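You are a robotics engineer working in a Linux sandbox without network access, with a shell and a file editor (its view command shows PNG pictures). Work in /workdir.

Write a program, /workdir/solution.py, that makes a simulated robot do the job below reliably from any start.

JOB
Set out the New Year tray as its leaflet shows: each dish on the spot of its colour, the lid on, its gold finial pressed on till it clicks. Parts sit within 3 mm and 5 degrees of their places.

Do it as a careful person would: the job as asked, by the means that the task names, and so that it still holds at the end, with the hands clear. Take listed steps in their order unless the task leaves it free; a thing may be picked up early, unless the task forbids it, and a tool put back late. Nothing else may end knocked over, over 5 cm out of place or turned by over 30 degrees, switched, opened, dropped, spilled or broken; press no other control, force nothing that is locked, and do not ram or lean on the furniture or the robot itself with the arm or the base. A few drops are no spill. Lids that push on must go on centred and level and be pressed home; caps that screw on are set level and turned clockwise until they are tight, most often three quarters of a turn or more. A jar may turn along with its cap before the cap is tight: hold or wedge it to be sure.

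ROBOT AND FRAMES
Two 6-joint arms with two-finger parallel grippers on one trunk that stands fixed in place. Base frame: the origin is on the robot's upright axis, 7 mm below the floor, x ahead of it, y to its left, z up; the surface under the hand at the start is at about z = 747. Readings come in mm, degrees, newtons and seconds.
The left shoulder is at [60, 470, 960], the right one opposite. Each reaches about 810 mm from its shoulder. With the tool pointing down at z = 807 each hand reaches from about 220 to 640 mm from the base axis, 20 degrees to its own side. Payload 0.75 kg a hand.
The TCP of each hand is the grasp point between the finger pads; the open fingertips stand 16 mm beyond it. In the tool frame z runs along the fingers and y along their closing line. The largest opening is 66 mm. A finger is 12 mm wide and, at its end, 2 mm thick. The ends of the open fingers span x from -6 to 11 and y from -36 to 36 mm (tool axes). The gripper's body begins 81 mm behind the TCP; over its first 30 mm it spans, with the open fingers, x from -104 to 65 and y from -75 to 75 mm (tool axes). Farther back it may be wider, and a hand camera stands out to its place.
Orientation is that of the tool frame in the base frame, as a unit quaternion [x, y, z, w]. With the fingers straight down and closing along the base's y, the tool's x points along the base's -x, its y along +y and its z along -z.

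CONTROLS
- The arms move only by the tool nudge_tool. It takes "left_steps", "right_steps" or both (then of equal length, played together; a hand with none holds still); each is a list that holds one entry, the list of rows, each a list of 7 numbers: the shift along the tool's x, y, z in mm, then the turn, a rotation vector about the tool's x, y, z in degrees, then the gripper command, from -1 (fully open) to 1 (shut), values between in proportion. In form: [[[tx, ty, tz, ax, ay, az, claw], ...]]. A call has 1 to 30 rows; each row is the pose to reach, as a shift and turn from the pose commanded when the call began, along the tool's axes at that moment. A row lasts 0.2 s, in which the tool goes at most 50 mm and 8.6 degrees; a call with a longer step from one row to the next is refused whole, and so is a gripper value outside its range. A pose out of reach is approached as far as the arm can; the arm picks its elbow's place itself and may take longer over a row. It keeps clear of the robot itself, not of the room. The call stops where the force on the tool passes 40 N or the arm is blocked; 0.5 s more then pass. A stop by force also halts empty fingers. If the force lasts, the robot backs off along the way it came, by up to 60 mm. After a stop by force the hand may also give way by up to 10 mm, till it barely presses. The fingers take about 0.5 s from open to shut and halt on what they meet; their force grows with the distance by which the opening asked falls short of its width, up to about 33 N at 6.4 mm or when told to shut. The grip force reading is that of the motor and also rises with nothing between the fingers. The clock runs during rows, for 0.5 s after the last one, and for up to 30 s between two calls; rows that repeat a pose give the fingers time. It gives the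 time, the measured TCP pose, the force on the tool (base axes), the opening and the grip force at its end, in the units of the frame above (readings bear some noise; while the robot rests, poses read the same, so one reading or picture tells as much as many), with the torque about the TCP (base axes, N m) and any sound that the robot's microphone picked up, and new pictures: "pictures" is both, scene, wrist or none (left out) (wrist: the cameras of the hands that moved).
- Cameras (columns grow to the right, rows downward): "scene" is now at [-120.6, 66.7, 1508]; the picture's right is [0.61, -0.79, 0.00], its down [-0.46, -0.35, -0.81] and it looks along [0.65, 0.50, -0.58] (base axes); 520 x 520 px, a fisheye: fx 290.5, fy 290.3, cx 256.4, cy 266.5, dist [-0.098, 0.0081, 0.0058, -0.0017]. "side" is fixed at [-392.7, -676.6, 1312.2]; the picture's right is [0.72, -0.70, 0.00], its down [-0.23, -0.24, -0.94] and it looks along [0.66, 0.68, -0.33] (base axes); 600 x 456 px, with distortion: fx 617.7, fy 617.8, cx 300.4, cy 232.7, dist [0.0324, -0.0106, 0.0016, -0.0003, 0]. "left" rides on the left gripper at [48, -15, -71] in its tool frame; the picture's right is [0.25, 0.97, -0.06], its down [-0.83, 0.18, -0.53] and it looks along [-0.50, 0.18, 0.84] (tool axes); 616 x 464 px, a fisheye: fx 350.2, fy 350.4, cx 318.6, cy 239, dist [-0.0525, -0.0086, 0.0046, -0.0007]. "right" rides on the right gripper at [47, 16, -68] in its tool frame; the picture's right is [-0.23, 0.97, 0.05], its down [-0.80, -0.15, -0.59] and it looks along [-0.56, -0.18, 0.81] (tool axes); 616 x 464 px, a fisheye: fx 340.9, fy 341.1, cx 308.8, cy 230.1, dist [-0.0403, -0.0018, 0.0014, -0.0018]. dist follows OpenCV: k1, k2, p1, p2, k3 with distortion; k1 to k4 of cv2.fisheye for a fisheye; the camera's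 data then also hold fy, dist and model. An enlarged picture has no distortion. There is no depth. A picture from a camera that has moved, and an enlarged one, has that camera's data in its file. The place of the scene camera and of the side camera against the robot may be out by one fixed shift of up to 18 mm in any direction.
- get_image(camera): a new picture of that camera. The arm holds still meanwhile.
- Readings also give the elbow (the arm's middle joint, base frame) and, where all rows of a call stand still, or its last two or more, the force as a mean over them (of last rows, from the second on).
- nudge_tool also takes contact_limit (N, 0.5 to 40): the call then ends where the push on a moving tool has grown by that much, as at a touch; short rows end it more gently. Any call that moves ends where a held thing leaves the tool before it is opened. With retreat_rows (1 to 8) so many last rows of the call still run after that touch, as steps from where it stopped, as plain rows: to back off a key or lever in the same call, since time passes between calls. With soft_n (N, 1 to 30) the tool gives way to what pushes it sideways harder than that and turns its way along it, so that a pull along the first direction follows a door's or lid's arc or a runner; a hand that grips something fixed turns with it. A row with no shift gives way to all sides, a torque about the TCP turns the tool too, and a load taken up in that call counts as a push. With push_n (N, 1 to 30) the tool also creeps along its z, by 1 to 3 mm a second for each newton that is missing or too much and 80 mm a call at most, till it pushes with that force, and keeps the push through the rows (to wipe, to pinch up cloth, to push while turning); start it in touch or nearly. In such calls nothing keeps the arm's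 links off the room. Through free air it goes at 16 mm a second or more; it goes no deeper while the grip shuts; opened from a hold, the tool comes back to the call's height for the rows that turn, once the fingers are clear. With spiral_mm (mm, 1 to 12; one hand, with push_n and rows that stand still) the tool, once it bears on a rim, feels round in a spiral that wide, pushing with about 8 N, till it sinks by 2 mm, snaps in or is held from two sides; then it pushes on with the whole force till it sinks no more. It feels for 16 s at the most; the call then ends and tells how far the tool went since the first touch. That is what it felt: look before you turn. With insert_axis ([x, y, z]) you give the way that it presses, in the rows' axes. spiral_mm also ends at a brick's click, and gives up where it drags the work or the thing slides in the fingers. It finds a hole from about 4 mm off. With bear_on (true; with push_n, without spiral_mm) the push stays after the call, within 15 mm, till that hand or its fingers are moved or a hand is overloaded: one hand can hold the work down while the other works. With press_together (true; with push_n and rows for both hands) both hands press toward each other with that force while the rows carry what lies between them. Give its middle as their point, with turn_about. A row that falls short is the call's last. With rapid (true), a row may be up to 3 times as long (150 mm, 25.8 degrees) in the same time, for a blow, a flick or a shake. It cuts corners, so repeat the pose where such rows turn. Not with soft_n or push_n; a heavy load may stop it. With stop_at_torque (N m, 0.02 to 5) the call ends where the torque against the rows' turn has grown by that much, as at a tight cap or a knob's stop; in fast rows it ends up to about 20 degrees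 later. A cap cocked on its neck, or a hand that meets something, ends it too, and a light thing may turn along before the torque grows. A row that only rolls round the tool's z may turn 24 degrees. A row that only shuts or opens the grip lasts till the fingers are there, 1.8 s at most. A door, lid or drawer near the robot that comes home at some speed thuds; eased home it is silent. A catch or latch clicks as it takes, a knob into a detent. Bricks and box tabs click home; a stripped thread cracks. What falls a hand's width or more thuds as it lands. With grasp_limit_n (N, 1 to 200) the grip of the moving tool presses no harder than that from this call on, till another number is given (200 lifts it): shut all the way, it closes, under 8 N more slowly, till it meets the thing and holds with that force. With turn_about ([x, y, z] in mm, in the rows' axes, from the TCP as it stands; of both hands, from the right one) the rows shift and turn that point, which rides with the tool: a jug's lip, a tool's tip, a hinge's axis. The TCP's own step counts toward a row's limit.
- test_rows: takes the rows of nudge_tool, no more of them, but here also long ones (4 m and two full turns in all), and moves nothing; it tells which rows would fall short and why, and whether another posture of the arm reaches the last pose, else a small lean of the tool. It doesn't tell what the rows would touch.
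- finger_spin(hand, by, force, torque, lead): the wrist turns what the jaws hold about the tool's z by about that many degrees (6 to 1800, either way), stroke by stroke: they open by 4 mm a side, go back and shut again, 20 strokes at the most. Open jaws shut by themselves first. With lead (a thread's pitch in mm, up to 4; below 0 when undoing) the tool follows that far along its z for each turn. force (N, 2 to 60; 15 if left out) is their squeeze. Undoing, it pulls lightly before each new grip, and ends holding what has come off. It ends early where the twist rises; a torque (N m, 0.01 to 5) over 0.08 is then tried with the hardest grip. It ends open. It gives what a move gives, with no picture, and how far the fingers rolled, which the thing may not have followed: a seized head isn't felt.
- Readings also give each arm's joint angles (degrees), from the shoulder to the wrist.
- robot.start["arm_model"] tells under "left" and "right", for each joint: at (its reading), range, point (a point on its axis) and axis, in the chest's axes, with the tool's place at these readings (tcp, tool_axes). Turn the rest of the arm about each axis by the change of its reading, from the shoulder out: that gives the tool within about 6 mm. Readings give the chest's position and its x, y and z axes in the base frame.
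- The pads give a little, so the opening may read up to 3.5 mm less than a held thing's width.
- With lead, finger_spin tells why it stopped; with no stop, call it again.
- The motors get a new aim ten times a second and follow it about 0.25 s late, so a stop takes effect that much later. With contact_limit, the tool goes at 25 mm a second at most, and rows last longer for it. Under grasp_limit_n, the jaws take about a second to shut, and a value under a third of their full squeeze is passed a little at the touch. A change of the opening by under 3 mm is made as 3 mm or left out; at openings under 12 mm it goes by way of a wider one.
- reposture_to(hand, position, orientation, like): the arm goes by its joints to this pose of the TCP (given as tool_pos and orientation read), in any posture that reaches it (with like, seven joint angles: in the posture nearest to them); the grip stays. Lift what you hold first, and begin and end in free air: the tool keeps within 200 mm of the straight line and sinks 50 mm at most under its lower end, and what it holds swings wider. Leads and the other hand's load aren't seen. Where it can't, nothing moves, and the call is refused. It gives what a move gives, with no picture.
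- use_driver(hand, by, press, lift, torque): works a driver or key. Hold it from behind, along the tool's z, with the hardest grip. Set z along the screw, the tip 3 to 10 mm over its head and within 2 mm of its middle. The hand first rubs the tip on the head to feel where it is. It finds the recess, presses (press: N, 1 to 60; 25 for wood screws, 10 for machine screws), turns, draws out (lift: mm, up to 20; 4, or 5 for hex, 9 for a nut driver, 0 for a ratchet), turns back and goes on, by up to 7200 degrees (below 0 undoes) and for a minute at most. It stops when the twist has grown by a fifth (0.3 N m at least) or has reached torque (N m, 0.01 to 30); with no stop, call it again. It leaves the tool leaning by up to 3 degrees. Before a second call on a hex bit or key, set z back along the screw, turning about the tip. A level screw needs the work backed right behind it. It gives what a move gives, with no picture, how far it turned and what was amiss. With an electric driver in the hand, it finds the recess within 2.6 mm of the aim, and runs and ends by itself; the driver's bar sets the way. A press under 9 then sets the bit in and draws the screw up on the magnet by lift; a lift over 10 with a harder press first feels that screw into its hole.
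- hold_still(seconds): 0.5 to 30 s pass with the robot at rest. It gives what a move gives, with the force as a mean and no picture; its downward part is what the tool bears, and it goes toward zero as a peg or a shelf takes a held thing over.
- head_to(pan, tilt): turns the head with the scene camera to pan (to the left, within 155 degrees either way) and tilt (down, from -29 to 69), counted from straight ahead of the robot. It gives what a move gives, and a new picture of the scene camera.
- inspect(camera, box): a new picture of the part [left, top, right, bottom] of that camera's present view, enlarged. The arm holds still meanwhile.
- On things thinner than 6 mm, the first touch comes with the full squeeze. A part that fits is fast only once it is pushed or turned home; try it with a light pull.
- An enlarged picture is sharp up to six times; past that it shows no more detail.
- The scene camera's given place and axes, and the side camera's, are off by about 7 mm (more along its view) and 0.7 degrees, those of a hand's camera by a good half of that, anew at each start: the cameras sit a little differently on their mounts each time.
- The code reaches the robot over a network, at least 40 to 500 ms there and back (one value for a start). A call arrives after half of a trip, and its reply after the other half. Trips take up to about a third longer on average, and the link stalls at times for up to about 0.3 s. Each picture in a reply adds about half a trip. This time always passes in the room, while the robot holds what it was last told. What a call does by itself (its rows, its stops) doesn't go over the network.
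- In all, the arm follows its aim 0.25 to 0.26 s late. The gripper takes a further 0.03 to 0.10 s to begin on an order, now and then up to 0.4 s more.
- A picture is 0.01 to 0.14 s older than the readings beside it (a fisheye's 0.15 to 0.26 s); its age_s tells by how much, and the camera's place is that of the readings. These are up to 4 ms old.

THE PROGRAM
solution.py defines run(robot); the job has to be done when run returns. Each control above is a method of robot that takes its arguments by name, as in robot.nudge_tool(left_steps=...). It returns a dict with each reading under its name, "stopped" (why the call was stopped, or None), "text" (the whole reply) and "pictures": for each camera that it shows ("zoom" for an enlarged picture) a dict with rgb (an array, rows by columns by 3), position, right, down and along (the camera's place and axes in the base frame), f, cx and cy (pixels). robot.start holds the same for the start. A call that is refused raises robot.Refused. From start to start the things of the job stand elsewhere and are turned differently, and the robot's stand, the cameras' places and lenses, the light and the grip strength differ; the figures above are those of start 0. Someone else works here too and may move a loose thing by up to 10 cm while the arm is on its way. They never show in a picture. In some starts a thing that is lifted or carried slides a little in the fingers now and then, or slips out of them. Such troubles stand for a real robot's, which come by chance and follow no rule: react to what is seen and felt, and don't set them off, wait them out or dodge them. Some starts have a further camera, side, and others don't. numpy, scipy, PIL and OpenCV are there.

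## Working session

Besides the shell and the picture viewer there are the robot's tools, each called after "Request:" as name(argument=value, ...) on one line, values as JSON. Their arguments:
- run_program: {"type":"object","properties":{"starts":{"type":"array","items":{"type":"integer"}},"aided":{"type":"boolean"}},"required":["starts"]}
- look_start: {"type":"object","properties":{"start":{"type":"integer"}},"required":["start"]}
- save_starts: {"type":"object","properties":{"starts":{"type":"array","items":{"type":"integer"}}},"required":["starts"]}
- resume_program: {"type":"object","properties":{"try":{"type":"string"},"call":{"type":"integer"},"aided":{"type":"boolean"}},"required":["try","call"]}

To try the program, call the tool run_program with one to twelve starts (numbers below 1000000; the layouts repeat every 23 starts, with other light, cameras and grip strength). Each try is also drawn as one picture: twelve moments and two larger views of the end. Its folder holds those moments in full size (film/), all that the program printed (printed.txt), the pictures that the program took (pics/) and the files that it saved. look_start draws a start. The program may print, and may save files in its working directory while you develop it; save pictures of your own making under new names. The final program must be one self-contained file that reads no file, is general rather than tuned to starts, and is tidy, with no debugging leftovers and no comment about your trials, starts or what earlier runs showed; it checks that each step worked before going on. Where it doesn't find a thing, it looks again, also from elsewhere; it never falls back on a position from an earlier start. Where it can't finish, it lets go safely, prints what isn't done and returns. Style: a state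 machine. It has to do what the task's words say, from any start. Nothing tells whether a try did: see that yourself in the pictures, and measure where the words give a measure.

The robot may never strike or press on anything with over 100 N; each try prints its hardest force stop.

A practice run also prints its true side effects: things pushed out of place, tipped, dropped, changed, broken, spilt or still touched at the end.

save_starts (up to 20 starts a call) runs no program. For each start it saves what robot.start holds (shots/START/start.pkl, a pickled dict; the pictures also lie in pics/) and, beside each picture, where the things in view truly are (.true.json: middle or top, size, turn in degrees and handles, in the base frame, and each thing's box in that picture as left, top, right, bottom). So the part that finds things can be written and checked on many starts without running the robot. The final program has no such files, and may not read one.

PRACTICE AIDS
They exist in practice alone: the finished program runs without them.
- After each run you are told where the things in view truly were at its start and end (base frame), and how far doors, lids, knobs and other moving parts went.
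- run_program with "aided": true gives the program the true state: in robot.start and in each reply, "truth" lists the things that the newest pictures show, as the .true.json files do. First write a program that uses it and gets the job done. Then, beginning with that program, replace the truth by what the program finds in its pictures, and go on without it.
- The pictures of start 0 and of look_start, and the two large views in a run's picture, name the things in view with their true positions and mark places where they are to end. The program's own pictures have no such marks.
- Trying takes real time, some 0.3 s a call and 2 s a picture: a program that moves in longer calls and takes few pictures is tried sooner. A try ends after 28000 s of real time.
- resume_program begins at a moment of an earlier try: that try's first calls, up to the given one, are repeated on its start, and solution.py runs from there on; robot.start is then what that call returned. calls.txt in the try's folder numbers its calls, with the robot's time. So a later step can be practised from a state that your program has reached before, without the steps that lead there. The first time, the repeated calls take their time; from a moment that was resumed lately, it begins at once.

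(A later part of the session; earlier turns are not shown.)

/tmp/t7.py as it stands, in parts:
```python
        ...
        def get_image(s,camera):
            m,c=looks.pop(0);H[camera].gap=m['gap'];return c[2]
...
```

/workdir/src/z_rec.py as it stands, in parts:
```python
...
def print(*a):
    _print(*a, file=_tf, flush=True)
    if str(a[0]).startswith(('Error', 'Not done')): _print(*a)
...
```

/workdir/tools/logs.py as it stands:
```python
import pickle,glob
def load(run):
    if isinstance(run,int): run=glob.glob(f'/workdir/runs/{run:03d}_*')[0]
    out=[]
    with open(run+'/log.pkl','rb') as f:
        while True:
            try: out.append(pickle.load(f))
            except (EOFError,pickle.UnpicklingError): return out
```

```bash
cd /workdir && head -3 src/d_arm.py && tail -c 200 src/c_vision.py && printf '\n\n' | cat - src/d_arm.py > /tmp/d && cp /tmp/d src/d_arm.py && ./build.sh final && grep -n -B3 "^# -----" solution.py | head -60 && python - <<'E'
import ast,re,collections
src=open('solution.py').read()
t=ast.parse(src)
names=collections.Counter(re.findall(r'[A-Za-z_][A-Za-z_0-9]*',src))
defs=set()
for n in ast.walk(t):
    if isinstance(n,(ast.FunctionDef,ast.ClassDef)): defs.add(n.name)
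    elif isinstance(n,ast.Name) and isinstance(n.ctx,ast.Store): defs.add(n.id)
    elif isinstance(n,ast.Attribute) and isinstance(n.ctx,ast.Store): defs.add(n.attr)
    elif isinstance(n,ast.alias): defs.add((n.asname or n.name).split('.')[0])
    elif isinstance(n,ast.arg): defs.add(n.arg)
print('once:',[d for d in defs if names[d]<2])
# unused locals
for f in ast.walk(t):
    if isinstance(f,ast.FunctionDef):
        st={n.id for n in ast.walk(f) if isinstance(n,ast.Name) and isinstance(n.ctx,ast.Store)}|{a.arg for a in f.args.args}
        ld={n.id for n in ast.walk(f) if isinstance(n,ast.Name) and isinstance(n.ctx,ast.Load)}
        u=st-ld-{'_','self'}
        if u: print(f.name,u)
print('max line',max(map(len,src.splitlines())))
print([ (i+1,len(l)) for i,l in enumerate(src.splitlines()) if len(l)>130])
print(re.findall(r'(?i).*(truth|open\(|trial|debug|start \d).*',src))
E
mkdir -p exp/src_final1 && cp src/*.py exp/src_final1/
```

```text
# ---------------------------------------------------------------- arms

FULL_OPENING = 66.0
doubt, count):
    """Random nudges with this covariance."""
    variances, axes = np.linalg.eigh(doubt)
    return np.random.default_rng(0).normal(size=(count, 6)) * np.sqrt(abs(variances)) @ axes.T
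2104 solution.py
28-    """The job cannot be finished."""
29-
30-
31:# ---------------------------------------------------------------- geometry
--
122-    return np.diag(np.maximum([level, level, height, tilt, tilt, yaw], 1e-2) ** 2.0)
123-
124-
125:# ---------------------------------------------------------------- shapes
--
384-                                               points[..., 2] - column.top) for column in self.shape.columns], 0)
385-
386-
387:# ---------------------------------------------------------------- vision
--
711-    return np.random.default_rng(0).normal(size=(count, 6)) * np.sqrt(abs(variances)) @ axes.T
712-
713-
714:# ---------------------------------------------------------------- arms
--
1022-        self.play([self.command] * 3)
1023-
1024-
1025:# ---------------------------------------------------------------- the things on the table
--
1298-        part.frame = change @ part.frame
1299-
1300-
1301:# ---------------------------------------------------------------- cameras
--
1438-    return 10 * inv(fit.information + 0.01 * np.eye(6))
1439-
1440-
1441:# ---------------------------------------------------------------- planning
--
1660-    raise Setback(f"there is no way to carry the {part}")
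1661-
1662-
1663:# ---------------------------------------------------------------- the job
once: ['__str__']
max line 137
[(251, 132), (611, 131), (1626, 132), (1785, 137)]
[]
```

Request:
run_program(starts=[2001,2002,2003,2004,2005,2006,2007,2008,2009,2010,2011,2012])

```text
start 2001: the program ran to its end; ended at 850 s after 444 calls; force stops 0; side effects: none; picture: runs/038_start2001/film.png
truly, at the start (base frame, mm): new year tray middle [467.0, 334.0, 771.0], turned -75.0 degrees; candy cup middle [489.0, 45.0, 777.0], turned -113.0 degrees; peanut roll dish middle [563.0, 41.0, 777.0], turned 85.0 degrees; roast peanut dish middle [383.0, -66.0, 777.0], turned 148.0 degrees; sesame ball dish middle [634.0, -42.0, 777.0], turned 157.0 degrees; green pea dish middle [487.0, -76.0, 777.0], turned -132.0 degrees; peanut roll dish middle [570.0, 170.0, 777.0], turned -151.0 degrees; roast peanut dish middle [369.0, 130.0, 777.0], turned 4.0 degrees; sesame ball dish middle [472.0, 141.0, 777.0], turned -40.0 degrees; green pea dish middle [386.0, 27.0, 777.0], turned -107.0 degrees; window lid middle [409.0, 628.0, 789.0], turned 156.0 degrees; lid finial middle [299.0, 355.0, 774.0], turned 112.0 degrees; new year tray board middle [451.0, 288.0, 753.0], turned -84.0 degrees; new year tray leaflet middle [741.0, 406.0, 880.0], turned -81.0 degrees
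truly, at the end (base frame, mm): new year tray middle [466.0, 334.0, 771.0], turned -75.0 degrees; candy cup middle [466.0, 334.0, 785.0], turned -144.0 degrees; peanut roll dish middle [448.0, 401.0, 785.0], turned 105.0 degrees; roast peanut dish middle [408.0, 369.0, 785.0], turned 150.0 degrees; sesame ball dish middle [400.0, 317.0, 785.0], turned -165.0 degrees; green pea dish middle [432.0, 275.0, 785.0], turned -120.0 degrees; peanut roll dish middle [483.0, 268.0, 785.0], turned -75.0 degrees; roast peanut dish middle [525.0, 300.0, 785.0], turned -30.0 degrees; sesame ball dish middle [532.0, 352.0, 785.0], turned 15.0 degrees; green pea dish middle [500.0, 394.0, 785.0], turned 60.0 degrees; window lid middle [468.0, 334.0, 797.0], turned 106.0 degrees; lid finial middle [468.0, 334.0, 829.0], turned 128.0 degrees
Done: the dishes are on their spots, the lid is on and the finial has clicked.

start 2002: the program ran to its end; ended at 946 s after 593 calls; force stops 0; side effects: none; picture: runs/038_start2002/film.png
truly, at the start (base frame, mm): new year tray middle [471.0, 164.0, 767.0], turned -80.0 degrees; candy cup middle [450.0, -99.0, 773.0], turned 152.0 degrees; peanut roll dish middle [342.0, -16.0, 773.0], turned 72.0 degrees; roast peanut dish middle [549.0, -117.0, 773.0], turned 134.0 degrees; sesame ball dish middle [415.0, -222.0, 773.0], turned 146.0 degrees; green pea dish middle [473.0, -24.0, 773.0], turned 31.0 degrees; peanut roll dish middle [562.0, -25.0, 773.0], turned 39.0 degrees; roast peanut dish middle [310.0, -221.0, 773.0], turned 2.0 degrees; sesame ball dish middle [563.0, -209.0, 773.0], turned -79.0 degrees; green pea dish middle [346.0, -96.0, 773.0], turned -4.0 degrees; window lid middle [478.0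, 417.0, 785.0], turned -164.0 degrees; lid finial middle [307.0, 365.0, 771.0], turned -75.0 degrees; new year tray board middle [464.0, 151.0, 750.0], turned -92.0 degrees
truly, at the end (base frame, mm): new year tray middle [471.0, 164.0, 767.0], turned -80.0 degrees; candy cup middle [470.0, 164.0, 782.0], turned -171.0 degrees; peanut roll dish middle [458.0, 231.0, 782.0], turned 100.0 degrees; roast peanut dish middle [415.0, 204.0, 782.0], turned 145.0 degrees; sesame ball dish middle [404.0, 153.0, 782.0], turned -170.0 degrees; green pea dish middle [431.0, 109.0, 782.0], turned -125.0 degrees; peanut roll dish middle [483.0, 97.0, 782.0], turned -80.0 degrees; roast peanut dish middle [526.0, 125.0, 782.0], turned -35.0 degrees; sesame ball dish middle [538.0, 177.0, 782.0], turned 10.0 degrees; green pea dish middle [510.0, 220.0, 782.0], turned 55.0 degrees; window lid middle [472.0, 164.0, 793.0], turned 169.0 degrees; lid finial middle [472.0, 164.0, 825.0], turned -91.0 degrees
Setback in approach: the blue dish has been moved
Done: the dishes are on their spots, the lid is on and the finial has clicked.

start 2003: the program ran to its end; ended at 987 s after 643 calls; force stops 0; side effects: none; picture: runs/038_start2003/film.png
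truly, at the start (base frame, mm): new year tray middle [481.0, 162.0, 766.0], turned -106.0 degrees; candy cup middle [421.0, -116.0, 772.0], turned 129.0 degrees; peanut roll dish middle [293.0, 14.0, 772.0], turned 86.0 degrees; roast peanut dish middle [343.0, -196.0, 772.0], turned -148.0 degrees; sesame ball dish middle [436.0, -228.0, 772.0], turned 8.0 degrees; green pea dish middle [549.0, -122.0, 772.0], turned 175.0 degrees; peanut roll dish middle [530.0, -3.0, 772.0], turned 106.0 degrees; roast peanut dish middle [441.0, -25.0, 772.0], turned -1.0 degrees; sesame ball dish middle [595.0, -202.0, 772.0], turned 152.0 degrees; green pea dish middle [334.0, -115.0, 772.0], turned -48.0 degrees; window lid middle [428.0, 458.0, 784.0], turned 63.0 degrees; lid finial middle [285.0, 317.0, 769.0], turned -124.0 degrees; new year tray board middle [449.0, 150.0, 748.0], turned -92.0 degrees
truly, at the end (base frame, mm): new year tray middle [481.0, 162.0, 766.0], turned -106.0 degrees; candy cup middle [482.0, 162.0, 780.0], turned -171.0 degrees; peanut roll dish middle [499.0, 228.0, 780.0], turned 75.0 degrees; roast peanut dish middle [514.0, 103.0, 780.0], turned -60.0 degrees; sesame ball dish middle [415.0, 181.0, 780.0], turned 164.0 degrees; green pea dish middle [539.0, 195.0, 780.0], turned 30.0 degrees; peanut roll dish middle [463.0, 97.0, 780.0], turned -105.0 degrees; roast peanut dish middle [448.0, 221.0, 780.0], turned 120.0 degrees; sesame ball dish middle [546.0, 144.0, 780.0], turned -16.0 degrees; green pea dish middle [422.0, 130.0, 780.0], turned -151.0 degrees; window lid middle [481.0, 163.0, 792.0], turned 24.0 degrees; lid finial middle [481.0, 163.0, 823.0], turned -175.0 degrees
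Setback in grasp: the cup has been moved
Setback in carry: the right arm stopped: stopped in row 7 (right hand): the held thing left the tool; the commanded pose is now the measured one
Done: the dishes are on their spots, the lid is on and the finial has clicked.

start 2004: the program ran to its end; ended at 612 s after 380 calls; force stops 0; side effects: none; picture: runs/038_start2004/film.png
truly, at the start (base frame, mm): new year tray middle [447.0, 362.0, 756.0], turned -84.0 degrees; candy cup middle [423.0, 116.0, 762.0], turned 12.0 degrees; peanut roll dish middle [546.0, 171.0, 762.0], turned 150.0 degrees; roast peanut dish middle [296.0, -22.0, 762.0], turned -79.0 degrees; sesame ball dish middle [541.0, 81.0, 762.0], turned 111.0 degrees; green pea dish middle [559.0, -19.0, 762.0], turned 15.0 degrees; peanut roll dish middle [260.0, 336.0, 762.0], turned -16.0 degrees; roast peanut dish middle [311.0, 99.0, 762.0], turned 69.0 degrees; sesame ball dish middle [280.0, 231.0, 762.0], turned -23.0 degrees; green pea dish middle [453.0, 3.0, 762.0], turned 76.0 degrees; window lid middle [365.0, 686.0, 773.0], turned -61.0 degrees; lid finial middle [244.0, 445.0, 759.0], turned -94.0 degrees; new year tray board middle [418.0, 333.0, 739.0], turned -85.0 degrees; new year tray leaflet middle [726.0, 425.0, 866.0], turned -75.0 degrees
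truly, at the end (base frame, mm): new year tray middle [446.0, 363.0, 756.0], turned -84.0 degrees; candy cup middle [446.0, 363.0, 770.0], turned 41.0 degrees; peanut roll dish middle [453.0, 299.0, 769.0], turned -84.0 degrees; roast peanut dish middle [496.0, 323.0, 769.0], turned -38.0 degrees; sesame ball dish middle [382.0, 356.0, 769.0], turned -174.0 degrees; green pea dish middle [487.0, 413.0, 769.0], turned 52.0 degrees; peanut roll dish middle [438.0, 427.0, 769.0], turned 97.0 degrees; roast peanut dish middle [395.0, 403.0, 769.0], turned 141.0 degrees; sesame ball dish middle [511.0, 370.0, 769.0], turned 7.0 degrees; green pea dish middle [405.0, 312.0, 769.0], turned -129.0 degrees; window lid middle [445.0, 364.0, 781.0], turned -109.0 degrees; lid finial middle [445.0, 364.0, 810.0], turned -93.0 degrees
Done: the dishes are on their spots, the lid is on and the finial has clicked.

start 2005: the program ran to its end; ended at 933 s after 502 calls; force stops 0; side effects: none; picture: runs/038_start2005/film.png
truly, at the start (base frame, mm): new year tray middle [510.0, 216.0, 765.0], turned -82.0 degrees; candy cup middle [485.0, -68.0, 771.0], turned -168.0 degrees; peanut roll dish middle [571.0, 29.0, 771.0], turned -155.0 degrees; roast peanut dish middle [427.0, -164.0, 771.0], turned 125.0 degrees; sesame ball dish middle [332.0, -131.0, 771.0], turned 165.0 degrees; green pea dish middle [589.0, -68.0, 771.0], turned -105.0 degrees; peanut roll dish middle [382.0, 37.0, 771.0], turned 29.0 degrees; roast peanut dish middle [601.0, -167.0, 771.0], turned -34.0 degrees; sesame ball dish middle [373.0, -57.0, 771.0], turned -44.0 degrees; green pea dish middle [465.0, 62.0, 771.0], turned -58.0 degrees; window lid middle [509.0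, 485.0, 783.0], turned 169.0 degrees; lid finial middle [354.0, 346.0, 769.0], turned 179.0 degrees; new year tray board middle [479.0, 204.0, 748.0], turned -90.0 degrees
truly, at the end (base frame, mm): new year tray middle [511.0, 215.0, 765.0], turned -82.0 degrees; candy cup middle [511.0, 215.0, 779.0], turned 120.0 degrees; peanut roll dish middle [521.0, 148.0, 779.0], turned -81.0 degrees; roast peanut dish middle [457.0, 254.0, 779.0], turned 144.0 degrees; sesame ball dish middle [444.0, 206.0, 779.0], turned -172.0 degrees; green pea dish middle [550.0, 269.0, 779.0], turned 54.0 degrees; peanut roll dish middle [501.0, 280.0, 779.0], turned 98.0 degrees; roast peanut dish middle [564.0, 175.0, 779.0], turned -36.0 degrees; sesame ball dish middle [577.0, 223.0, 779.0], turned 8.0 degrees; green pea dish middle [471.0, 161.0, 779.0], turned -127.0 degrees; window lid middle [511.0, 215.0, 791.0], turned 139.0 degrees; lid finial middle [511.0, 215.0, 822.0], turned 137.0 degrees
Done: the dishes are on their spots, the lid is on and the finial has clicked.

start 2006: the program ran to its end; ended at 654 s after 408 calls; force stops 0; side effects: none; picture: runs/038_start2006/film.png
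truly, at the start (base frame, mm): new year tray middle [477.0, 299.0, 765.0], turned -10.0 degrees; candy cup middle [450.0, 29.0, 771.0], turned -54.0 degrees; peanut roll dish middle [353.0, 159.0, 771.0], turned 43.0 degrees; roast peanut dish middle [549.0, 55.0, 771.0], turned 92.0 degrees; sesame ball dish middle [361.0, 30.0, 771.0], turned 38.0 degrees; green pea dish middle [323.0, -76.0, 771.0], turned -150.0 degrees; peanut roll dish middle [483.0, -73.0, 771.0], turned -13.0 degrees; roast peanut dish middle [596.0, -63.0, 771.0], turned -18.0 degrees; sesame ball dish middle [565.0, 155.0, 771.0], turned 71.0 degrees; green pea dish middle [444.0, 119.0, 771.0], turned -19.0 degrees; window lid middle [527.0, 529.0, 782.0], turned -96.0 degrees; lid finial middle [345.0, 538.0, 768.0], turned -37.0 degrees; new year tray board middle [469.0, 291.0, 748.0], turned -94.0 degrees; new year tray leaflet middle [760.0, 259.0, 875.0], turned -94.0 degrees
truly, at the end (base frame, mm): new year tray middle [478.0, 298.0, 765.0], turned -9.0 degrees; candy cup middle [478.0, 297.0, 781.0], turned -47.0 degrees; peanut roll dish middle [542.0, 287.0, 779.0], turned -9.0 degrees; roast peanut dish middle [531.0, 335.0, 779.0], turned 36.0 degrees; sesame ball dish middle [488.0, 362.0, 779.0], turned 81.0 degrees; green pea dish middle [439.0, 351.0, 779.0], turned 125.0 degrees; peanut roll dish middle [413.0, 308.0, 779.0], turned 171.0 degrees; roast peanut dish middle [424.0, 260.0, 779.0], turned -144.0 degrees; sesame ball dish middle [468.0, 233.0, 779.0], turned -100.0 degrees; green pea dish middle [516.0, 245.0, 779.0], turned -54.0 degrees; window lid middle [478.0, 297.0, 790.0], turned -129.0 degrees; lid finial middle [478.0, 297.0, 820.0], turned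 -63.0 degrees
Done: the dishes are on their spots, the lid is on and the finial has clicked.

start 2007: the program ran to its end; ended at 866 s after 540 calls; force stops 0; side effects: none; picture: runs/038_start2007/film.png
truly, at the start (base frame, mm): new year tray middle [548.0, 189.0, 759.0], turned -96.0 degrees; candy cup middle [534.0, -36.0, 765.0], turned -137.0 degrees; peanut roll dish middle [404.0, 44.0, 765.0], turned 149.0 degrees; roast peanut dish middle [590.0, -105.0, 765.0], turned 23.0 degrees; sesame ball dish middle [606.0, 14.0, 765.0], turned 172.0 degrees; green pea dish middle [362.0, 122.0, 765.0], turned -46.0 degrees; peanut roll dish middle [654.0, -180.0, 765.0], turned -142.0 degrees; roast peanut dish middle [506.0, -175.0, 765.0], turned -68.0 degrees; sesame ball dish middle [382.0, -77.0, 765.0], turned 29.0 degrees; green pea dish middle [359.0, -163.0, 765.0], turned 56.0 degrees; window lid middle [571.0, 440.0, 777.0], turned -83.0 degrees; lid finial middle [410.0, 440.0, 763.0], turned 174.0 degrees; new year tray board middle [530.0, 166.0, 742.0], turned -97.0 degrees
truly, at the end (base frame, mm): new year tray middle [547.0, 189.0, 759.0], turned -95.0 degrees; candy cup middle [547.0, 189.0, 774.0], turned -66.0 degrees; peanut roll dish middle [553.0, 256.0, 773.0], turned 85.0 degrees; roast peanut dish middle [590.0, 138.0, 773.0], turned -50.0 degrees; sesame ball dish middle [615.0, 182.0, 773.0], turned -6.0 degrees; green pea dish middle [496.0, 145.0, 773.0], turned -140.0 degrees; peanut roll dish middle [542.0, 122.0, 773.0], turned -95.0 degrees; roast peanut dish middle [504.0, 241.0, 773.0], turned 130.0 degrees; sesame ball dish middle [481.0, 195.0, 773.0], turned 174.0 degrees; green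 pea dish middle [600.0, 232.0, 773.0], turned 40.0 degrees; window lid middle [548.0, 189.0, 785.0], turned -109.0 degrees; lid finial middle [548.0, 189.0, 816.0], turned 55.0 degrees
Setback in carry: the left arm stopped: stopped in row 7 (left hand): the held thing left the tool; the commanded pose is now the measured one
Done: the dishes are on their spots, the lid is on and the finial has clicked.

start 2008: the program ran to its end; ended at 912 s after 461 calls; force stops 0; side effects: none; picture: runs/038_start2008/film.png
truly, at the start (base frame, mm): new year tray middle [486.0, 277.0, 771.0], turned -82.0 degrees; candy cup middle [440.0, -21.0, 777.0], turned -36.0 degrees; peanut roll dish middle [435.0, 83.0, 777.0], turned 85.0 degrees; roast peanut dish middle [331.0, -2.0, 777.0], turned -49.0 degrees; sesame ball dish middle [574.0, 94.0, 777.0], turned -54.0 degrees; green pea dish middle [465.0, -97.0, 777.0], turned 77.0 degrees; peanut roll dish middle [547.0, -120.0, 777.0], turned 12.0 degrees; roast peanut dish middle [345.0, -106.0, 777.0], turned 96.0 degrees; sesame ball dish middle [550.0, -32.0, 777.0], turned 125.0 degrees; green pea dish middle [299.0, 78.0, 777.0], turned 1.0 degrees; window lid middle [499.0, 516.0, 789.0], turned -111.0 degrees; lid finial middle [340.0, 342.0, 775.0], turned 175.0 degrees; new year tray board middle [463.0, 235.0, 754.0], turned -92.0 degrees
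truly, at the end (base frame, mm): new year tray middle [486.0, 277.0, 771.0], turned -82.0 degrees; candy cup middle [486.0, 277.0, 786.0], turned 34.0 degrees; peanut roll dish middle [476.0, 345.0, 786.0], turned 98.0 degrees; roast peanut dish middle [541.0, 235.0, 786.0], turned -37.0 degrees; sesame ball dish middle [554.0, 285.0, 786.0], turned 8.0 degrees; green pea dish middle [445.0, 222.0, 786.0], turned -127.0 degrees; peanut roll dish middle [495.0, 209.0, 786.0], turned -82.0 degrees; roast peanut dish middle [431.0, 318.0, 786.0], turned 143.0 degrees; sesame ball dish middle [417.0, 267.0, 786.0], turned -172.0 degrees; green pea dish middle [527.0, 332.0, 786.0], turned 53.0 degrees; window lid middle [485.0, 277.0, 798.0], turned -140.0 degrees; lid finial middle [485.0, 277.0, 829.0], turned 164.0 degrees
Done: the dishes are on their spots, the lid is on and the finial has clicked.

start 2009: the program ran to its end; ended at 923 s after 579 calls; force stops 0; side effects: none; picture: runs/038_start2009/film.png
truly, at the start (base frame, mm): new year tray middle [525.0, 200.0, 755.0], turned -78.0 degrees; candy cup middle [502.0, -85.0, 761.0], turned 65.0 degrees; peanut roll dish middle [617.0, -108.0, 761.0], turned -154.0 degrees; roast peanut dish middle [488.0, 15.0, 761.0], turned -133.0 degrees; sesame ball dish middle [424.0, -181.0, 761.0], turned -109.0 degrees; green pea dish middle [515.0, -173.0, 761.0], turned -64.0 degrees; peanut roll dish middle [409.0, -67.0, 761.0], turned -134.0 degrees; roast peanut dish middle [692.0, -195.0, 758.0], turned -153.0 degrees; sesame ball dish middle [617.0, 1.0, 761.0], turned -141.0 degrees; green pea dish middle [372.0, 169.0, 761.0], turned -133.0 degrees; window lid middle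 [556.0, 493.0, 773.0], turned 162.0 degrees; lid finial middle [387.0, 399.0, 759.0], turned -69.0 degrees; new year tray board middle [523.0, 171.0, 738.0], turned -93.0 degrees
truly, at the end (base frame, mm): new year tray middle [525.0, 200.0, 755.0], turned -78.0 degrees; candy cup middle [526.0, 201.0, 769.0], turned 104.0 degrees; peanut roll dish middle [511.0, 265.0, 769.0], turned 102.0 degrees; roast peanut dish middle [471.0, 235.0, 769.0], turned 147.0 degrees; sesame ball dish middle [461.0, 186.0, 769.0], turned -167.0 degrees; green pea dish middle [560.0, 256.0, 769.0], turned 58.0 degrees; peanut roll dish middle [540.0, 136.0, 769.0], turned -77.0 degrees; roast peanut dish middle [579.0, 165.0, 769.0], turned -32.0 degrees; sesame ball dish middle [590.0, 214.0, 769.0], turned 12.0 degrees; green pea dish middle [489.0, 145.0, 769.0], turned -123.0 degrees; window lid middle [525.0, 201.0, 781.0], turned 124.0 degrees; lid finial middle [525.0, 201.0, 811.0], turned -152.0 degrees
Setback in carry: there is no way to carry the white dish
Done: the dishes are on their spots, the lid is on and the finial has clicked.

start 2010: the program ran to its end; ended at 954 s after 603 calls; force stops 0; side effects: none; picture: runs/038_start2010/film.png
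truly, at the start (base frame, mm): new year tray middle [532.0, 191.0, 770.0], turned -103.0 degrees; candy cup middle [498.0, -91.0, 776.0], turned -177.0 degrees; peanut roll dish middle [366.0, -167.0, 776.0], turned -67.0 degrees; roast peanut dish middle [599.0, -90.0, 776.0], turned 174.0 degrees; sesame ball dish middle [613.0, -194.0, 776.0], turned -57.0 degrees; green pea dish middle [592.0, 5.0, 776.0], turned 175.0 degrees; peanut roll dish middle [521.0, 25.0, 776.0], turned -132.0 degrees; roast peanut dish middle [414.0, -76.0, 776.0], turned 99.0 degrees; sesame ball dish middle [366.0, 38.0, 776.0], turned 61.0 degrees; green pea dish middle [494.0, -173.0, 776.0], turned -85.0 degrees; window lid middle [529.0, 478.0, 787.0], turned 180.0 degrees; lid finial middle [394.0, 215.0, 774.0], turned -62.0 degrees; new year tray board middle [519.0, 162.0, 754.0], turned -90.0 degrees
truly, at the end (base frame, mm): new year tray middle [532.0, 191.0, 770.0], turned -103.0 degrees; candy cup middle [532.0, 191.0, 785.0], turned -134.0 degrees; peanut roll dish middle [546.0, 254.0, 784.0], turned 76.0 degrees; roast peanut dish middle [566.0, 137.0, 784.0], turned -58.0 degrees; sesame ball dish middle [594.0, 177.0, 784.0], turned -13.0 degrees; green pea dish middle [586.0, 226.0, 784.0], turned 32.0 degrees; peanut roll dish middle [516.0, 129.0, 784.0], turned -103.0 degrees; roast peanut dish middle [499.0, 245.0, 784.0], turned 122.0 degrees; sesame ball dish middle [470.0, 205.0, 784.0], turned 167.0 degrees; green pea dish middle [478.0, 158.0, 784.0], turned -148.0 degrees; window lid middle [533.0, 191.0, 795.0], turned 146.0 degrees; lid finial middle [533.0, 191.0, 824.0], turned -67.0 degrees
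Setback in approach: the cup has been moved
Done: the dishes are on their spots, the lid is on and the finial has clicked.

start 2011: the program ran to its end; ended at 903 s after 546 calls; force stops 0; side effects: none; picture: runs/038_start2011/film.png
truly, at the start (base frame, mm): new year tray middle [562.0, 196.0, 767.0], turned -83.0 degrees; candy cup middle [571.0, -67.0, 773.0], turned 151.0 degrees; peanut roll dish middle [375.0, 157.0, 773.0], turned -161.0 degrees; roast peanut dish middle [508.0, -149.0, 773.0], turned 109.0 degrees; sesame ball dish middle [409.0, 20.0, 773.0], turned 115.0 degrees; green pea dish middle [413.0, -93.0, 773.0], turned -68.0 degrees; peanut roll dish middle [377.0, -167.0, 773.0], turned -47.0 degrees; roast peanut dish middle [677.0, -198.0, 773.0], turned -114.0 degrees; sesame ball dish middle [621.0, 13.0, 773.0], turned -24.0 degrees; green pea dish middle [526.0, 12.0, 773.0], turned 173.0 degrees; window lid middle [580.0, 450.0, 785.0], turned 25.0 degrees; lid finial middle [427.0, 409.0, 771.0], turned -163.0 degrees; new year tray board middle [531.0, 176.0, 750.0], turned -92.0 degrees
truly, at the end (base frame, mm): new year tray middle [562.0, 196.0, 767.0], turned -83.0 degrees; candy cup middle [562.0, 197.0, 782.0], turned -134.0 degrees; peanut roll dish middle [552.0, 264.0, 782.0], turned 97.0 degrees; roast peanut dish middle [508.0, 238.0, 782.0], turned 142.0 degrees; sesame ball dish middle [495.0, 188.0, 782.0], turned -173.0 degrees; green pea dish middle [603.0, 251.0, 782.0], turned 52.0 degrees; peanut roll dish middle [572.0, 129.0, 782.0], turned -83.0 degrees; roast peanut dish middle [616.0, 155.0, 782.0], turned -38.0 degrees; sesame ball dish middle [630.0, 205.0, 782.0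], turned 7.0 degrees; green pea dish middle [520.0, 143.0, 782.0], turned -128.0 degrees; window lid middle [563.0, 197.0, 793.0], turned 3.0 degrees; lid finial middle [563.0, 197.0, 825.0], turned -86.0 degrees
Setback in grasp: the white dish has been moved
Setback in carry: the left arm stopped: stopped in row 7 (left hand): the held thing left the tool; the commanded pose is now the measured one
Done: the dishes are on their spots, the lid is on and the finial has clicked.

start 2012: the program ran to its end; ended at 844 s after 563 calls; force stops 0; side effects: none; picture: runs/038_start2012/film.png
truly, at the start (base frame, mm): new year tray middle [467.0, 202.0, 768.0], turned -73.0 degrees; candy cup middle [432.0, -43.0, 774.0], turned 17.0 degrees; peanut roll dish middle [568.0, 21.0, 774.0], turned 115.0 degrees; roast peanut dish middle [537.0, -98.0, 774.0], turned -136.0 degrees; sesame ball dish middle [443.0, -188.0, 774.0], turned 128.0 degrees; green pea dish middle [333.0, 9.0, 774.0], turned -82.0 degrees; peanut roll dish middle [370.0, -208.0, 774.0], turned 3.0 degrees; roast peanut dish middle [577.0, -207.0, 774.0], turned 126.0 degrees; sesame ball dish middle [291.0, 95.0, 774.0], turned 155.0 degrees; green pea dish middle [332.0, -79.0, 774.0], turned -67.0 degrees; window lid middle [454.0, 496.0, 786.0], turned -120.0 degrees; lid finial middle [294.0, 319.0, 772.0], turned 96.0 degrees; new year tray board middle [448.0, 166.0, 751.0], turned -89.0 degrees
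truly, at the end (base frame, mm): new year tray middle [467.0, 202.0, 768.0], turned -73.0 degrees; candy cup middle [466.0, 202.0, 783.0], turned -19.0 degrees; peanut roll dish middle [448.0, 264.0, 782.0], turned 107.0 degrees; roast peanut dish middle [524.0, 171.0, 782.0], turned -28.0 degrees; sesame ball dish middle [529.0, 221.0, 782.0], turned 17.0 degrees; green pea dish middle [436.0, 144.0, 782.0], turned -118.0 degrees; peanut roll dish middle [487.0, 139.0, 782.0], turned -72.0 degrees; roast peanut dish middle [408.0, 233.0, 782.0], turned 152.0 degrees; sesame ball dish middle [405.0, 182.0, 782.0], turned -163.0 degrees; green pea dish middle [497.0, 260.0, 782.0], turned 62.0 degrees; window lid middle [467.0, 202.0, 794.0], turned -160.0 degrees; lid finial middle [467.0, 202.0, 824.0], turned 93.0 degrees
Setback in approach: the white dish is not where it was
Done: the dishes are on their spots, the lid is on and the finial has clicked.
```

```bash
cd /workdir && ls runs/038_start2006 && ls runs/038_start2006/film | head -20 && ls runs/038_start2006/pics | wc -l && cat runs/038_start2006/printed.txt && head -60 runs/038_start2006/calls.txt | cut -c1-220; cat tools/audit.py | head -60
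```

```text
calls.txt
film
film.png
pics
printed.txt
solution.py
00_0s.png
01_20s.png
02_69s.png
03_91s.png
04_114s.png
05_142s.png
06_203s.png
07_260s.png
08_324s.png
09_404s.png
10_571s.png
11_654s.png
310
Done: the dishes are on their spots, the lid is on and the finial has clicked.
1 1.6 s nudge_tool
2 2.4 s reposture_to
3 5.3 s nudge_tool
4 6.5 s nudge_tool
5 7.4 s reposture_to
6 11.5 s nudge_tool
7 12.8 s head_to
8 13.1 s inspect
9 13.3 s inspect
10 13.5 s inspect
11 13.7 s inspect
12 13.9 s inspect
13 14.2 s inspect
14 20.3 s nudge_tool
15 20.5 s get_image
16 23.1 s nudge_tool
17 23.2 s get_image
18 26.8 s nudge_tool
19 26.9 s get_image
20 32.7 s nudge_tool
21 32.8 s get_image
22 37.3 s nudge_tool
23 37.5 s inspect
24 50.3 s nudge_tool
25 52.1 s nudge_tool
26 52.3 s get_image
27 55.0 s nudge_tool
28 57.3 s nudge_tool
29 57.4 s get_image
30 59.7 s nudge_tool
31 61.2 s nudge_tool
32 63.1 s nudge_tool
33 63.2 s get_image
34 65.5 s nudge_tool
35 69.2 s nudge_tool
36 69.4 s get_image
37 71.9 s nudge_tool
38 72.0 s get_image
39 74.5 s nudge_tool
40 76.8 s nudge_tool
41 77.0 s get_image
42 79.5 s nudge_tool
43 79.6 s get_image
44 81.9 s nudge_tool
45 82.1 s get_image
46 83.6 s nudge_tool
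47 84.8 s nudge_tool
48 86.1 s nudge_tool
49 87.5 s nudge_tool
50 89.6 s nudge_tool
51 91.2 s nudge_tool
52 91.4 s get_image
53 95.0 s nudge_tool
54 96.9 s nudge_tool
55 97.0 s get_image
56 99.7 s nudge_tool
57 99.9 s get_image
58 102.2 s nudge_tool
59 103.6 s nudge_tool
60 105.5 s nudge_tool
"""audit.py NNN: from aided logs: end errors, bystander moves, held tilt, max force, setbacks"""
import sys,glob,re,numpy as np;sys.path[:0]=['/workdir/tools']
from logs import load
N={'candy cup':'cup','green pea dish':'yellow dish','peanut roll dish':'green dish','roast peanut dish':'white dish','sesame ball dish':'blue dish','window lid':'lid','lid finial':'finial','new year tray':'tray'}
K={'green dish':0,'white dish':45,'blue dish':90,'yellow dish':135}
for d in sorted(glob.glob('/workdir/runs/'+sys.argv[1]+'*')):
    n=0;W={};st='';part='';ev=[];F=(0,0,'');tilts=[];prev=('','')
    for a,k,r in load(d):
        if a=='mark':
            if k['tag']=='state': st,part=k['name'],k['part']
            continue
        n+=a!='start'
        if not isinstance(r,dict): continue
        for s in('left','right'):
            if s+'_force' in r: F=max(F,(round(np.linalg.norm(r[s+'_force'])),n,st+' '+part))
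        if not(r.get('truth') and r.get('pictures')): continue
        for name in N.values():
            now=[t for t in r['truth'] if N.get(t['name'])==name];old=W.setdefault(name,[]);free=list(range(len(old)))
            dist=lambda t,i:np.linalg.norm(np.subtract(t['centre'],old[i]['centre']))
            for t in sorted(now,key=lambda t:min([dist(t,i) for i in free],default=0)):
                if not free or (len(old)<(2 if 'dish' in name else 1) and min(dist(t,i) for i in free)>30): old.append(t);continue
                i=min(free,key=lambda i:dist(t,i));free.remove(i);m=dist(t,i)
                intray=name!='tray' and W.get('tray') and np.linalg.norm(np.subtract(t['centre'],W['tray'][0]['centre'])[:2])<125
                if m>2.5 and name not in(part,prev[1]) and not intray: ev.append('#%d %s moved %.0f in %s %s'%(n,name,m,st,part))
                if name==part and m>0 and t['tilt']>6 and st in('lower','carry','lift','release'): tilts.append('#%d %s %s %d°'%(n,st,name[:3],t['tilt']))
                old[i]=t
        prev=st,part
    T=W['tray'][0];S=T['size'][0]/216;c=np.array(T['centre']);base=c[2]-11*S;E=[]
    for name,ts in W.items():
        for t in ts:
            dy=0
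            if name in K:
                dy=(t['yaw']-T['yaw']-K[name]+90)%180-90;a=np.radians(t['yaw']-dy);g=[c[0]+66.35*S*np.cos(a),c[1]+66.35*S*np.sin(a),base+25*S]
            else: g=[c[0],c[1],base+S*dict(cup=25,lid=36.5,finial=66.8,tray=11)[name]]
            E.append((round(np.linalg.norm(np.subtract(t['centre'],g)),1),name,abs(dy),t['tilt']))
    tr=open(d+'/trace.txt').read()
    print('==',d[14:],'DONE' if '\nDone' in tr else 'NOT DONE','worst %s %s, yaw %d, tilt %d;'%(*max(E)[:2],max(e[2] for e in E),max(e[3] for e in E)),'F',F,'moves',tr.count('MOVE'))
    if ev: print('   by:','; '.join(ev[:6]))
    if tilts: print('   tilts:','; '.join(tilts[:6]))
    n=0;o=[]
    for l in tr.split('\n'):
        m=re.match(r' +[#\[](\d+) ',l);n=m[1] if m else n
        if 'MOVE' in l: p=l.split()[1]
        if l.startswith(('Setback','Cannot','Error','While')): o.append('#%s %s'%(n,re.sub(r'the \w+ arm stopped.*held thing left.*','SLIP '+p,l).replace('Setback in ','').replace('the ','').replace('carry: INJECTED drop of','DROP')[:70]))
    if o: print('   '+'; '.join(o[:int((sys.argv+[9])[2])]))
```

View /workdir/runs/038_start2006/film.png

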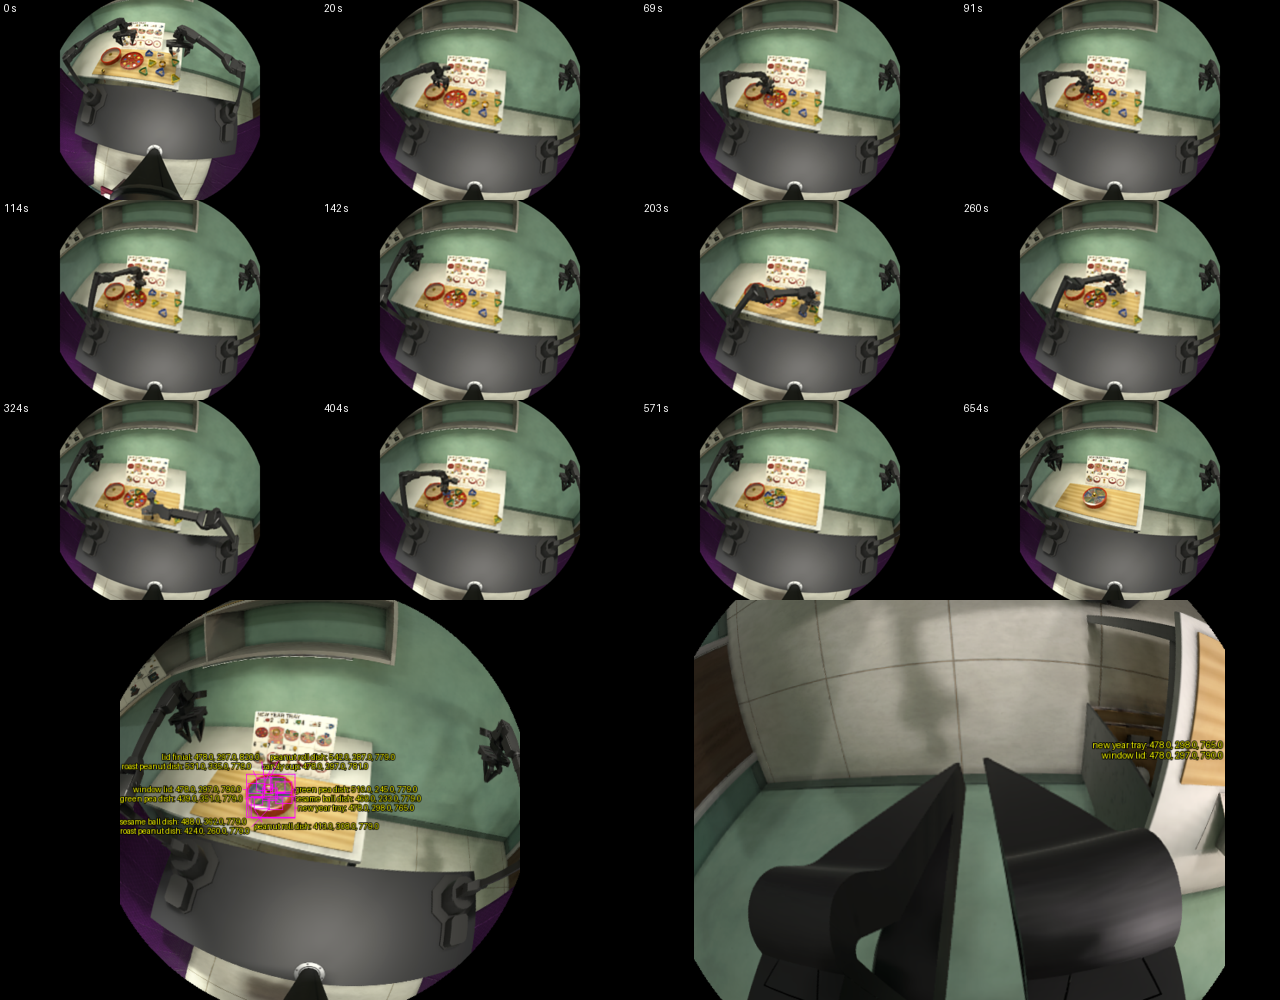

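```bash
cd /workdir && cat > tools/ends.py <<'E'
"""ends.py file: lines 'start tray(x y z yaw) cup g w b y g w b y lid finial' as 48 numbers"""
import sys,numpy as np
K=[0,45,90,135]*2
for l in open(sys.argv[1]):
    s,*v=l.split();v=np.array(v,float).reshape(12,4);T=v[0];D=v[2:10]
    S=np.linalg.norm(D[:,:2]-T[:2],axis=1).mean()/66.35;base=T[2]-11*S;E=[];Y=[]
    for d,k in zip(D,K):
        dy=(d[3]-T[3]-k+90)%180-90;a=np.radians(d[3]-dy);Y.append(abs(dy))
        E.append(np.linalg.norm(d[:3]-[T[0]+66.35*S*np.cos(a),T[1]+66.35*S*np.sin(a),base+25*S]))
    o=[np.linalg.norm(v[i,:3]-[*T[:2],base+h*S]) for i,h in((1,25),(10,36.5),(11,66.8))]
    print(s,'S %.3f dishes %.1f mm %d deg; cup %.1f lid %.1f finial %.1f (on lid: %.1f)'%(S,max(E),max(Y),*o,np.linalg.norm(v[11,:3]-v[10,:3]-[0,0,30.3*S])))
E
cat > exp/ends038.txt <<'E'
2001 466 334 771 -75 466 334 785 0 448 401 785 105 408 369 785 150 400 317 785 -165 432 275 785 -120 483 268 785 -75 525 300 785 -30 532 352 785 15 500 394 785 60 468 334 797 0 468 334 829 0
2002 471 164 767 -80 470 164 782 0 458 231 782 100 415 204 782 145 404 153 782 -170 431 109 782 -125 483 97 782 -80 526 125 782 -35 538 177 782 10 510 220 782 55 472 164 793 0 472 164 825 0
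2003 481 162 766 -106 482 162 780 0 499 228 780 75 514 103 780 -60 415 181 780 164 539 195 780 30 463 97 780 -105 448 221 780 120 546 144 780 -16 422 130 780 -151 481 163 792 0 481 163 823 0
2004 446 363 756 -84 446 363 770 0 453 299 769 -84 496 323 769 -38 382 356 769 -174 487 413 769 52 438 427 769 97 395 403 769 141 511 370 769 7 405 312 769 -129 445 364 781 0 445 364 810 0
2005 511 215 765 -82 511 215 779 0 521 148 779 -81 457 254 779 144 444 206 779 -172 550 269 779 54 501 280 779 98 564 175 779 -36 577 223 779 8 471 161 779 -127 511 215 791 0 511 215 822 0
2006 478 298 765 -9 478 297 781 0 542 287 779 -9 531 335 779 36 488 362 779 81 439 351 779 125 413 308 779 171 424 260 779 -144 468 233 779 -100 516 245 779 -54 478 297 790 0 478 297 820 0
2007 547 189 759 -95 547 189 774 0 553 256 773 85 590 138 773 -50 615 182 773 -6 496 145 773 -140 542 122 773 -95 504 241 773 130 481 195 773 174 600 232 773 40 548 189 785 0 548 189 816 0
2008 486 277 771 -82 486 277 786 0 476 345 786 98 541 235 786 -37 554 285 786 8 445 222 786 -127 495 209 786 -82 431 318 786 143 417 267 786 -172 527 332 786 53 485 277 798 0 485 277 829 0
2009 525 200 755 -78 526 201 769 0 511 265 769 102 471 235 769 147 461 186 769 -167 560 256 769 58 540 136 769 -77 579 165 769 -32 590 214 769 12 489 145 769 -123 525 201 781 0 525 201 811 0
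2010 532 191 770 -103 532 191 785 0 546 254 784 76 566 137 784 -58 594 177 784 -13 586 226 784 32 516 129 784 -103 499 245 784 122 470 205 784 167 478 158 784 -148 533 191 795 0 533 191 824 0
2011 562 196 767 -83 562 197 782 0 552 264 782 97 508 238 782 142 495 188 782 -173 603 251 782 52 572 129 782 -83 616 155 782 -38 630 205 782 7 520 143 782 -128 563 197 793 0 563 197 825 0
2012 467 202 768 -73 466 202 783 0 448 264 782 107 524 171 782 -28 529 221 782 17 436 144 782 -118 487 139 782 -72 408 233 782 152 405 182 782 -163 497 260 782 62 467 202 794 0 467 202 824 0
E
python tools/ends.py exp/ends038.txt; sed -n 40,62p runs/038_start2006/calls.txt; tail -12 runs/038_start2006/calls.txt
cat > solution.py <<'E'
def run(robot):
    r = robot.get_image(camera="scene")
    for t in r["truth"]:
        if t["name"] in ("candy cup", "new year tray", "window lid", "lid finial"):
            print({k: t[k] for k in t if k in ("name", "centre", "tilt", "yaw", "size")})
E
```

```text
2001 S 1.031 dishes 1.5 mm 0 deg; cup 0.4 lid 2.0 finial 2.1 (on lid: 0.8)
2002 S 1.027 dishes 1.4 mm 0 deg; cup 1.2 lid 1.0 finial 1.2 (on lid: 0.9)
2003 S 1.019 dishes 1.2 mm 1 deg; cup 1.0 lid 1.0 finial 1.0 (on lid: 0.1)
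2004 S 0.975 dishes 1.4 mm 1 deg; cup 0.3 lid 1.4 finial 1.5 (on lid: 0.5)
2005 S 1.007 dishes 1.4 mm 1 deg; cup 0.1 lid 0.3 finial 0.8 (on lid: 0.5)
2006 S 0.985 dishes 1.4 mm 1 deg; cup 2.4 lid 1.0 finial 1.0 (on lid: 0.1)
2007 S 1.015 dishes 1.5 mm 1 deg; cup 0.8 lid 1.0 finial 1.1 (on lid: 0.2)
2008 S 1.037 dishes 1.7 mm 0 deg; cup 0.5 lid 1.1 finial 1.0 (on lid: 0.4)
2009 S 0.989 dishes 1.4 mm 1 deg; cup 1.4 lid 1.3 finial 1.3 (on lid: 0.0)
2010 S 0.962 dishes 1.7 mm 1 deg; cup 1.5 lid 1.1 finial 1.1 (on lid: 0.1)
2011 S 1.027 dishes 1.9 mm 0 deg; cup 1.2 lid 1.4 finial 1.6 (on lid: 0.9)
2012 S 0.986 dishes 1.3 mm 1 deg; cup 1.6 lid 0.8 finial 1.0 (on lid: 0.1)
40 76.8 s nudge_tool
41 77.0 s get_image
42 79.5 s nudge_tool
43 79.6 s get_image
44 81.9 s nudge_tool
45 82.1 s get_image
46 83.6 s nudge_tool
47 84.8 s nudge_tool
48 86.1 s nudge_tool
49 87.5 s nudge_tool
50 89.6 s nudge_tool
51 91.2 s nudge_tool
52 91.4 s get_image
53 95.0 s nudge_tool
54 96.9 s nudge_tool
55 97.0 s get_image
56 99.7 s nudge_tool
57 99.9 s get_image
58 102.2 s nudge_tool
59 103.6 s nudge_tool
60 105.5 s nudge_tool
61 105.6 s get_image
62 108.0 s nudge_tool
397 639.2 s nudge_tool
398 639.4 s get_image
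399 640.9 s nudge_tool
400 641.0 s get_image
401 642.5 s nudge_tool
402 642.7 s get_image
403 644.3 s nudge_tool
404 645.7 s nudge_tool
405 647.8 s nudge_tool
406 649.5 s nudge_tool
407 649.6 s get_image
408 653.5 s nudge_tool
```

Request:
resume_program(try="038_start2006", call=52, aided=true)

```text
start 2006: the program ran to its end; ended at 92 s after 1 calls; force stops 0; side effects: none; picture: runs/039_start2006/film.png
truly, at the start (base frame, mm): new year tray middle [477.0, 299.0, 765.0], turned -10.0 degrees; candy cup middle [450.0, 29.0, 771.0], turned -54.0 degrees; peanut roll dish middle [353.0, 159.0, 771.0], turned 43.0 degrees; roast peanut dish middle [549.0, 55.0, 771.0], turned 92.0 degrees; sesame ball dish middle [361.0, 30.0, 771.0], turned 38.0 degrees; green pea dish middle [323.0, -76.0, 771.0], turned -150.0 degrees; peanut roll dish middle [483.0, -73.0, 771.0], turned -13.0 degrees; roast peanut dish middle [596.0, -63.0, 771.0], turned -18.0 degrees; sesame ball dish middle [565.0, 155.0, 771.0], turned 71.0 degrees; green pea dish middle [444.0, 119.0, 771.0], turned -19.0 degrees; window lid middle [527.0, 529.0, 782.0], turned -96.0 degrees; lid finial middle [345.0, 538.0, 768.0], turned -37.0 degrees; new year tray board middle [469.0, 291.0, 748.0], turned -94.0 degrees; new year tray leaflet middle [760.0, 259.0, 875.0], turned -94.0 degrees
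truly, at the end (base frame, mm): new year tray middle [476.0, 299.0, 765.0], turned -10.0 degrees; candy cup middle [476.0, 299.0, 781.0], turned -47.0 degrees; peanut roll dish middle [353.0, 159.0, 771.0], turned 43.0 degrees; roast peanut dish middle [549.0, 55.0, 771.0], turned 92.0 degrees; sesame ball dish middle [361.0, 30.0, 771.0], turned 38.0 degrees; green pea dish middle [323.0, -76.0, 771.0], turned -150.0 degrees; peanut roll dish middle [483.0, -73.0, 771.0], turned -13.0 degrees; roast peanut dish middle [596.0, -63.0, 771.0], turned -18.0 degrees; sesame ball dish middle [565.0, 155.0, 771.0], turned 71.0 degrees; green pea dish middle [444.0, 119.0, 771.0], turned -19.0 degrees; window lid middle [527.0, 529.0, 782.0], turned -96.0 degrees; lid finial middle [345.0, 538.0, 768.0], turned -37.0 degrees; new year tray board middle [469.0, 291.0, 748.0], turned -94.0 degrees; new year tray leaflet middle [760.0, 259.0, 875.0], turned -94.0 degrees
{'name': 'new year tray', 'centre': [476.0, 299.0, 765.0], 'size': [214.0, 214.0, 22.0], 'yaw': -10.0, 'tilt': 0}
{'name': 'candy cup', 'centre': [476.0, 299.0, 781.0], 'size': [57.0, 57.0, 34.0], 'yaw': -47.0, 'tilt': 4}
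{'name': 'window lid', 'centre': [527.0, 529.0, 782.0], 'size': [214.0, 214.0, 56.0], 'yaw': -96.0, 'tilt': 0}
{'name': 'lid finial', 'centre': [345.0, 538.0, 768.0], 'size': [30.0, 30.0, 29.0], 'yaw': -37.0, 'tilt': 0}
```

Request:
resume_program(try="038_start2006", call=408, aided=true)

```text
start 2006: the program ran to its end; ended at 654 s after 1 calls; force stops 0; side effects: none; picture: runs/040_start2006/film.png
truly, at the start (base frame, mm): new year tray middle [477.0, 299.0, 765.0], turned -10.0 degrees; candy cup middle [450.0, 29.0, 771.0], turned -54.0 degrees; peanut roll dish middle [353.0, 159.0, 771.0], turned 43.0 degrees; roast peanut dish middle [549.0, 55.0, 771.0], turned 92.0 degrees; sesame ball dish middle [361.0, 30.0, 771.0], turned 38.0 degrees; green pea dish middle [323.0, -76.0, 771.0], turned -150.0 degrees; peanut roll dish middle [483.0, -73.0, 771.0], turned -13.0 degrees; roast peanut dish middle [596.0, -63.0, 771.0], turned -18.0 degrees; sesame ball dish middle [565.0, 155.0, 771.0], turned 71.0 degrees; green pea dish middle [444.0, 119.0, 771.0], turned -19.0 degrees; window lid middle [527.0, 529.0, 782.0], turned -96.0 degrees; lid finial middle [345.0, 538.0, 768.0], turned -37.0 degrees; new year tray board middle [469.0, 291.0, 748.0], turned -94.0 degrees; new year tray leaflet middle [760.0, 259.0, 875.0], turned -94.0 degrees
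truly, at the end (base frame, mm): new year tray middle [478.0, 298.0, 765.0], turned -9.0 degrees; candy cup middle [478.0, 297.0, 781.0], turned -47.0 degrees; peanut roll dish middle [542.0, 287.0, 779.0], turned -9.0 degrees; roast peanut dish middle [531.0, 335.0, 779.0], turned 36.0 degrees; sesame ball dish middle [488.0, 362.0, 779.0], turned 81.0 degrees; green pea dish middle [439.0, 351.0, 779.0], turned 125.0 degrees; peanut roll dish middle [413.0, 308.0, 779.0], turned 171.0 degrees; roast peanut dish middle [424.0, 260.0, 779.0], turned -144.0 degrees; sesame ball dish middle [468.0, 233.0, 779.0], turned -100.0 degrees; green pea dish middle [516.0, 245.0, 779.0], turned -54.0 degrees; window lid middle [478.0, 297.0, 790.0], turned -129.0 degrees; lid finial middle [478.0, 297.0, 820.0], turned -63.0 degrees
{'name': 'new year tray', 'centre': [478.0, 298.0, 765.0], 'size': [214.0, 214.0, 22.0], 'yaw': -9.0, 'tilt': 0}
{'name': 'candy cup', 'centre': [478.0, 297.0, 781.0], 'size': [57.0, 57.0, 34.0], 'yaw': -47.0, 'tilt': 4}
{'name': 'window lid', 'centre': [478.0, 297.0, 790.0], 'size': [214.0, 214.0, 56.0], 'yaw': -129.0, 'tilt': 0}
{'name': 'lid finial', 'centre': [478.0, 297.0, 820.0], 'size': [30.0, 30.0, 29.0], 'yaw': -63.0, 'tilt': 0}
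```

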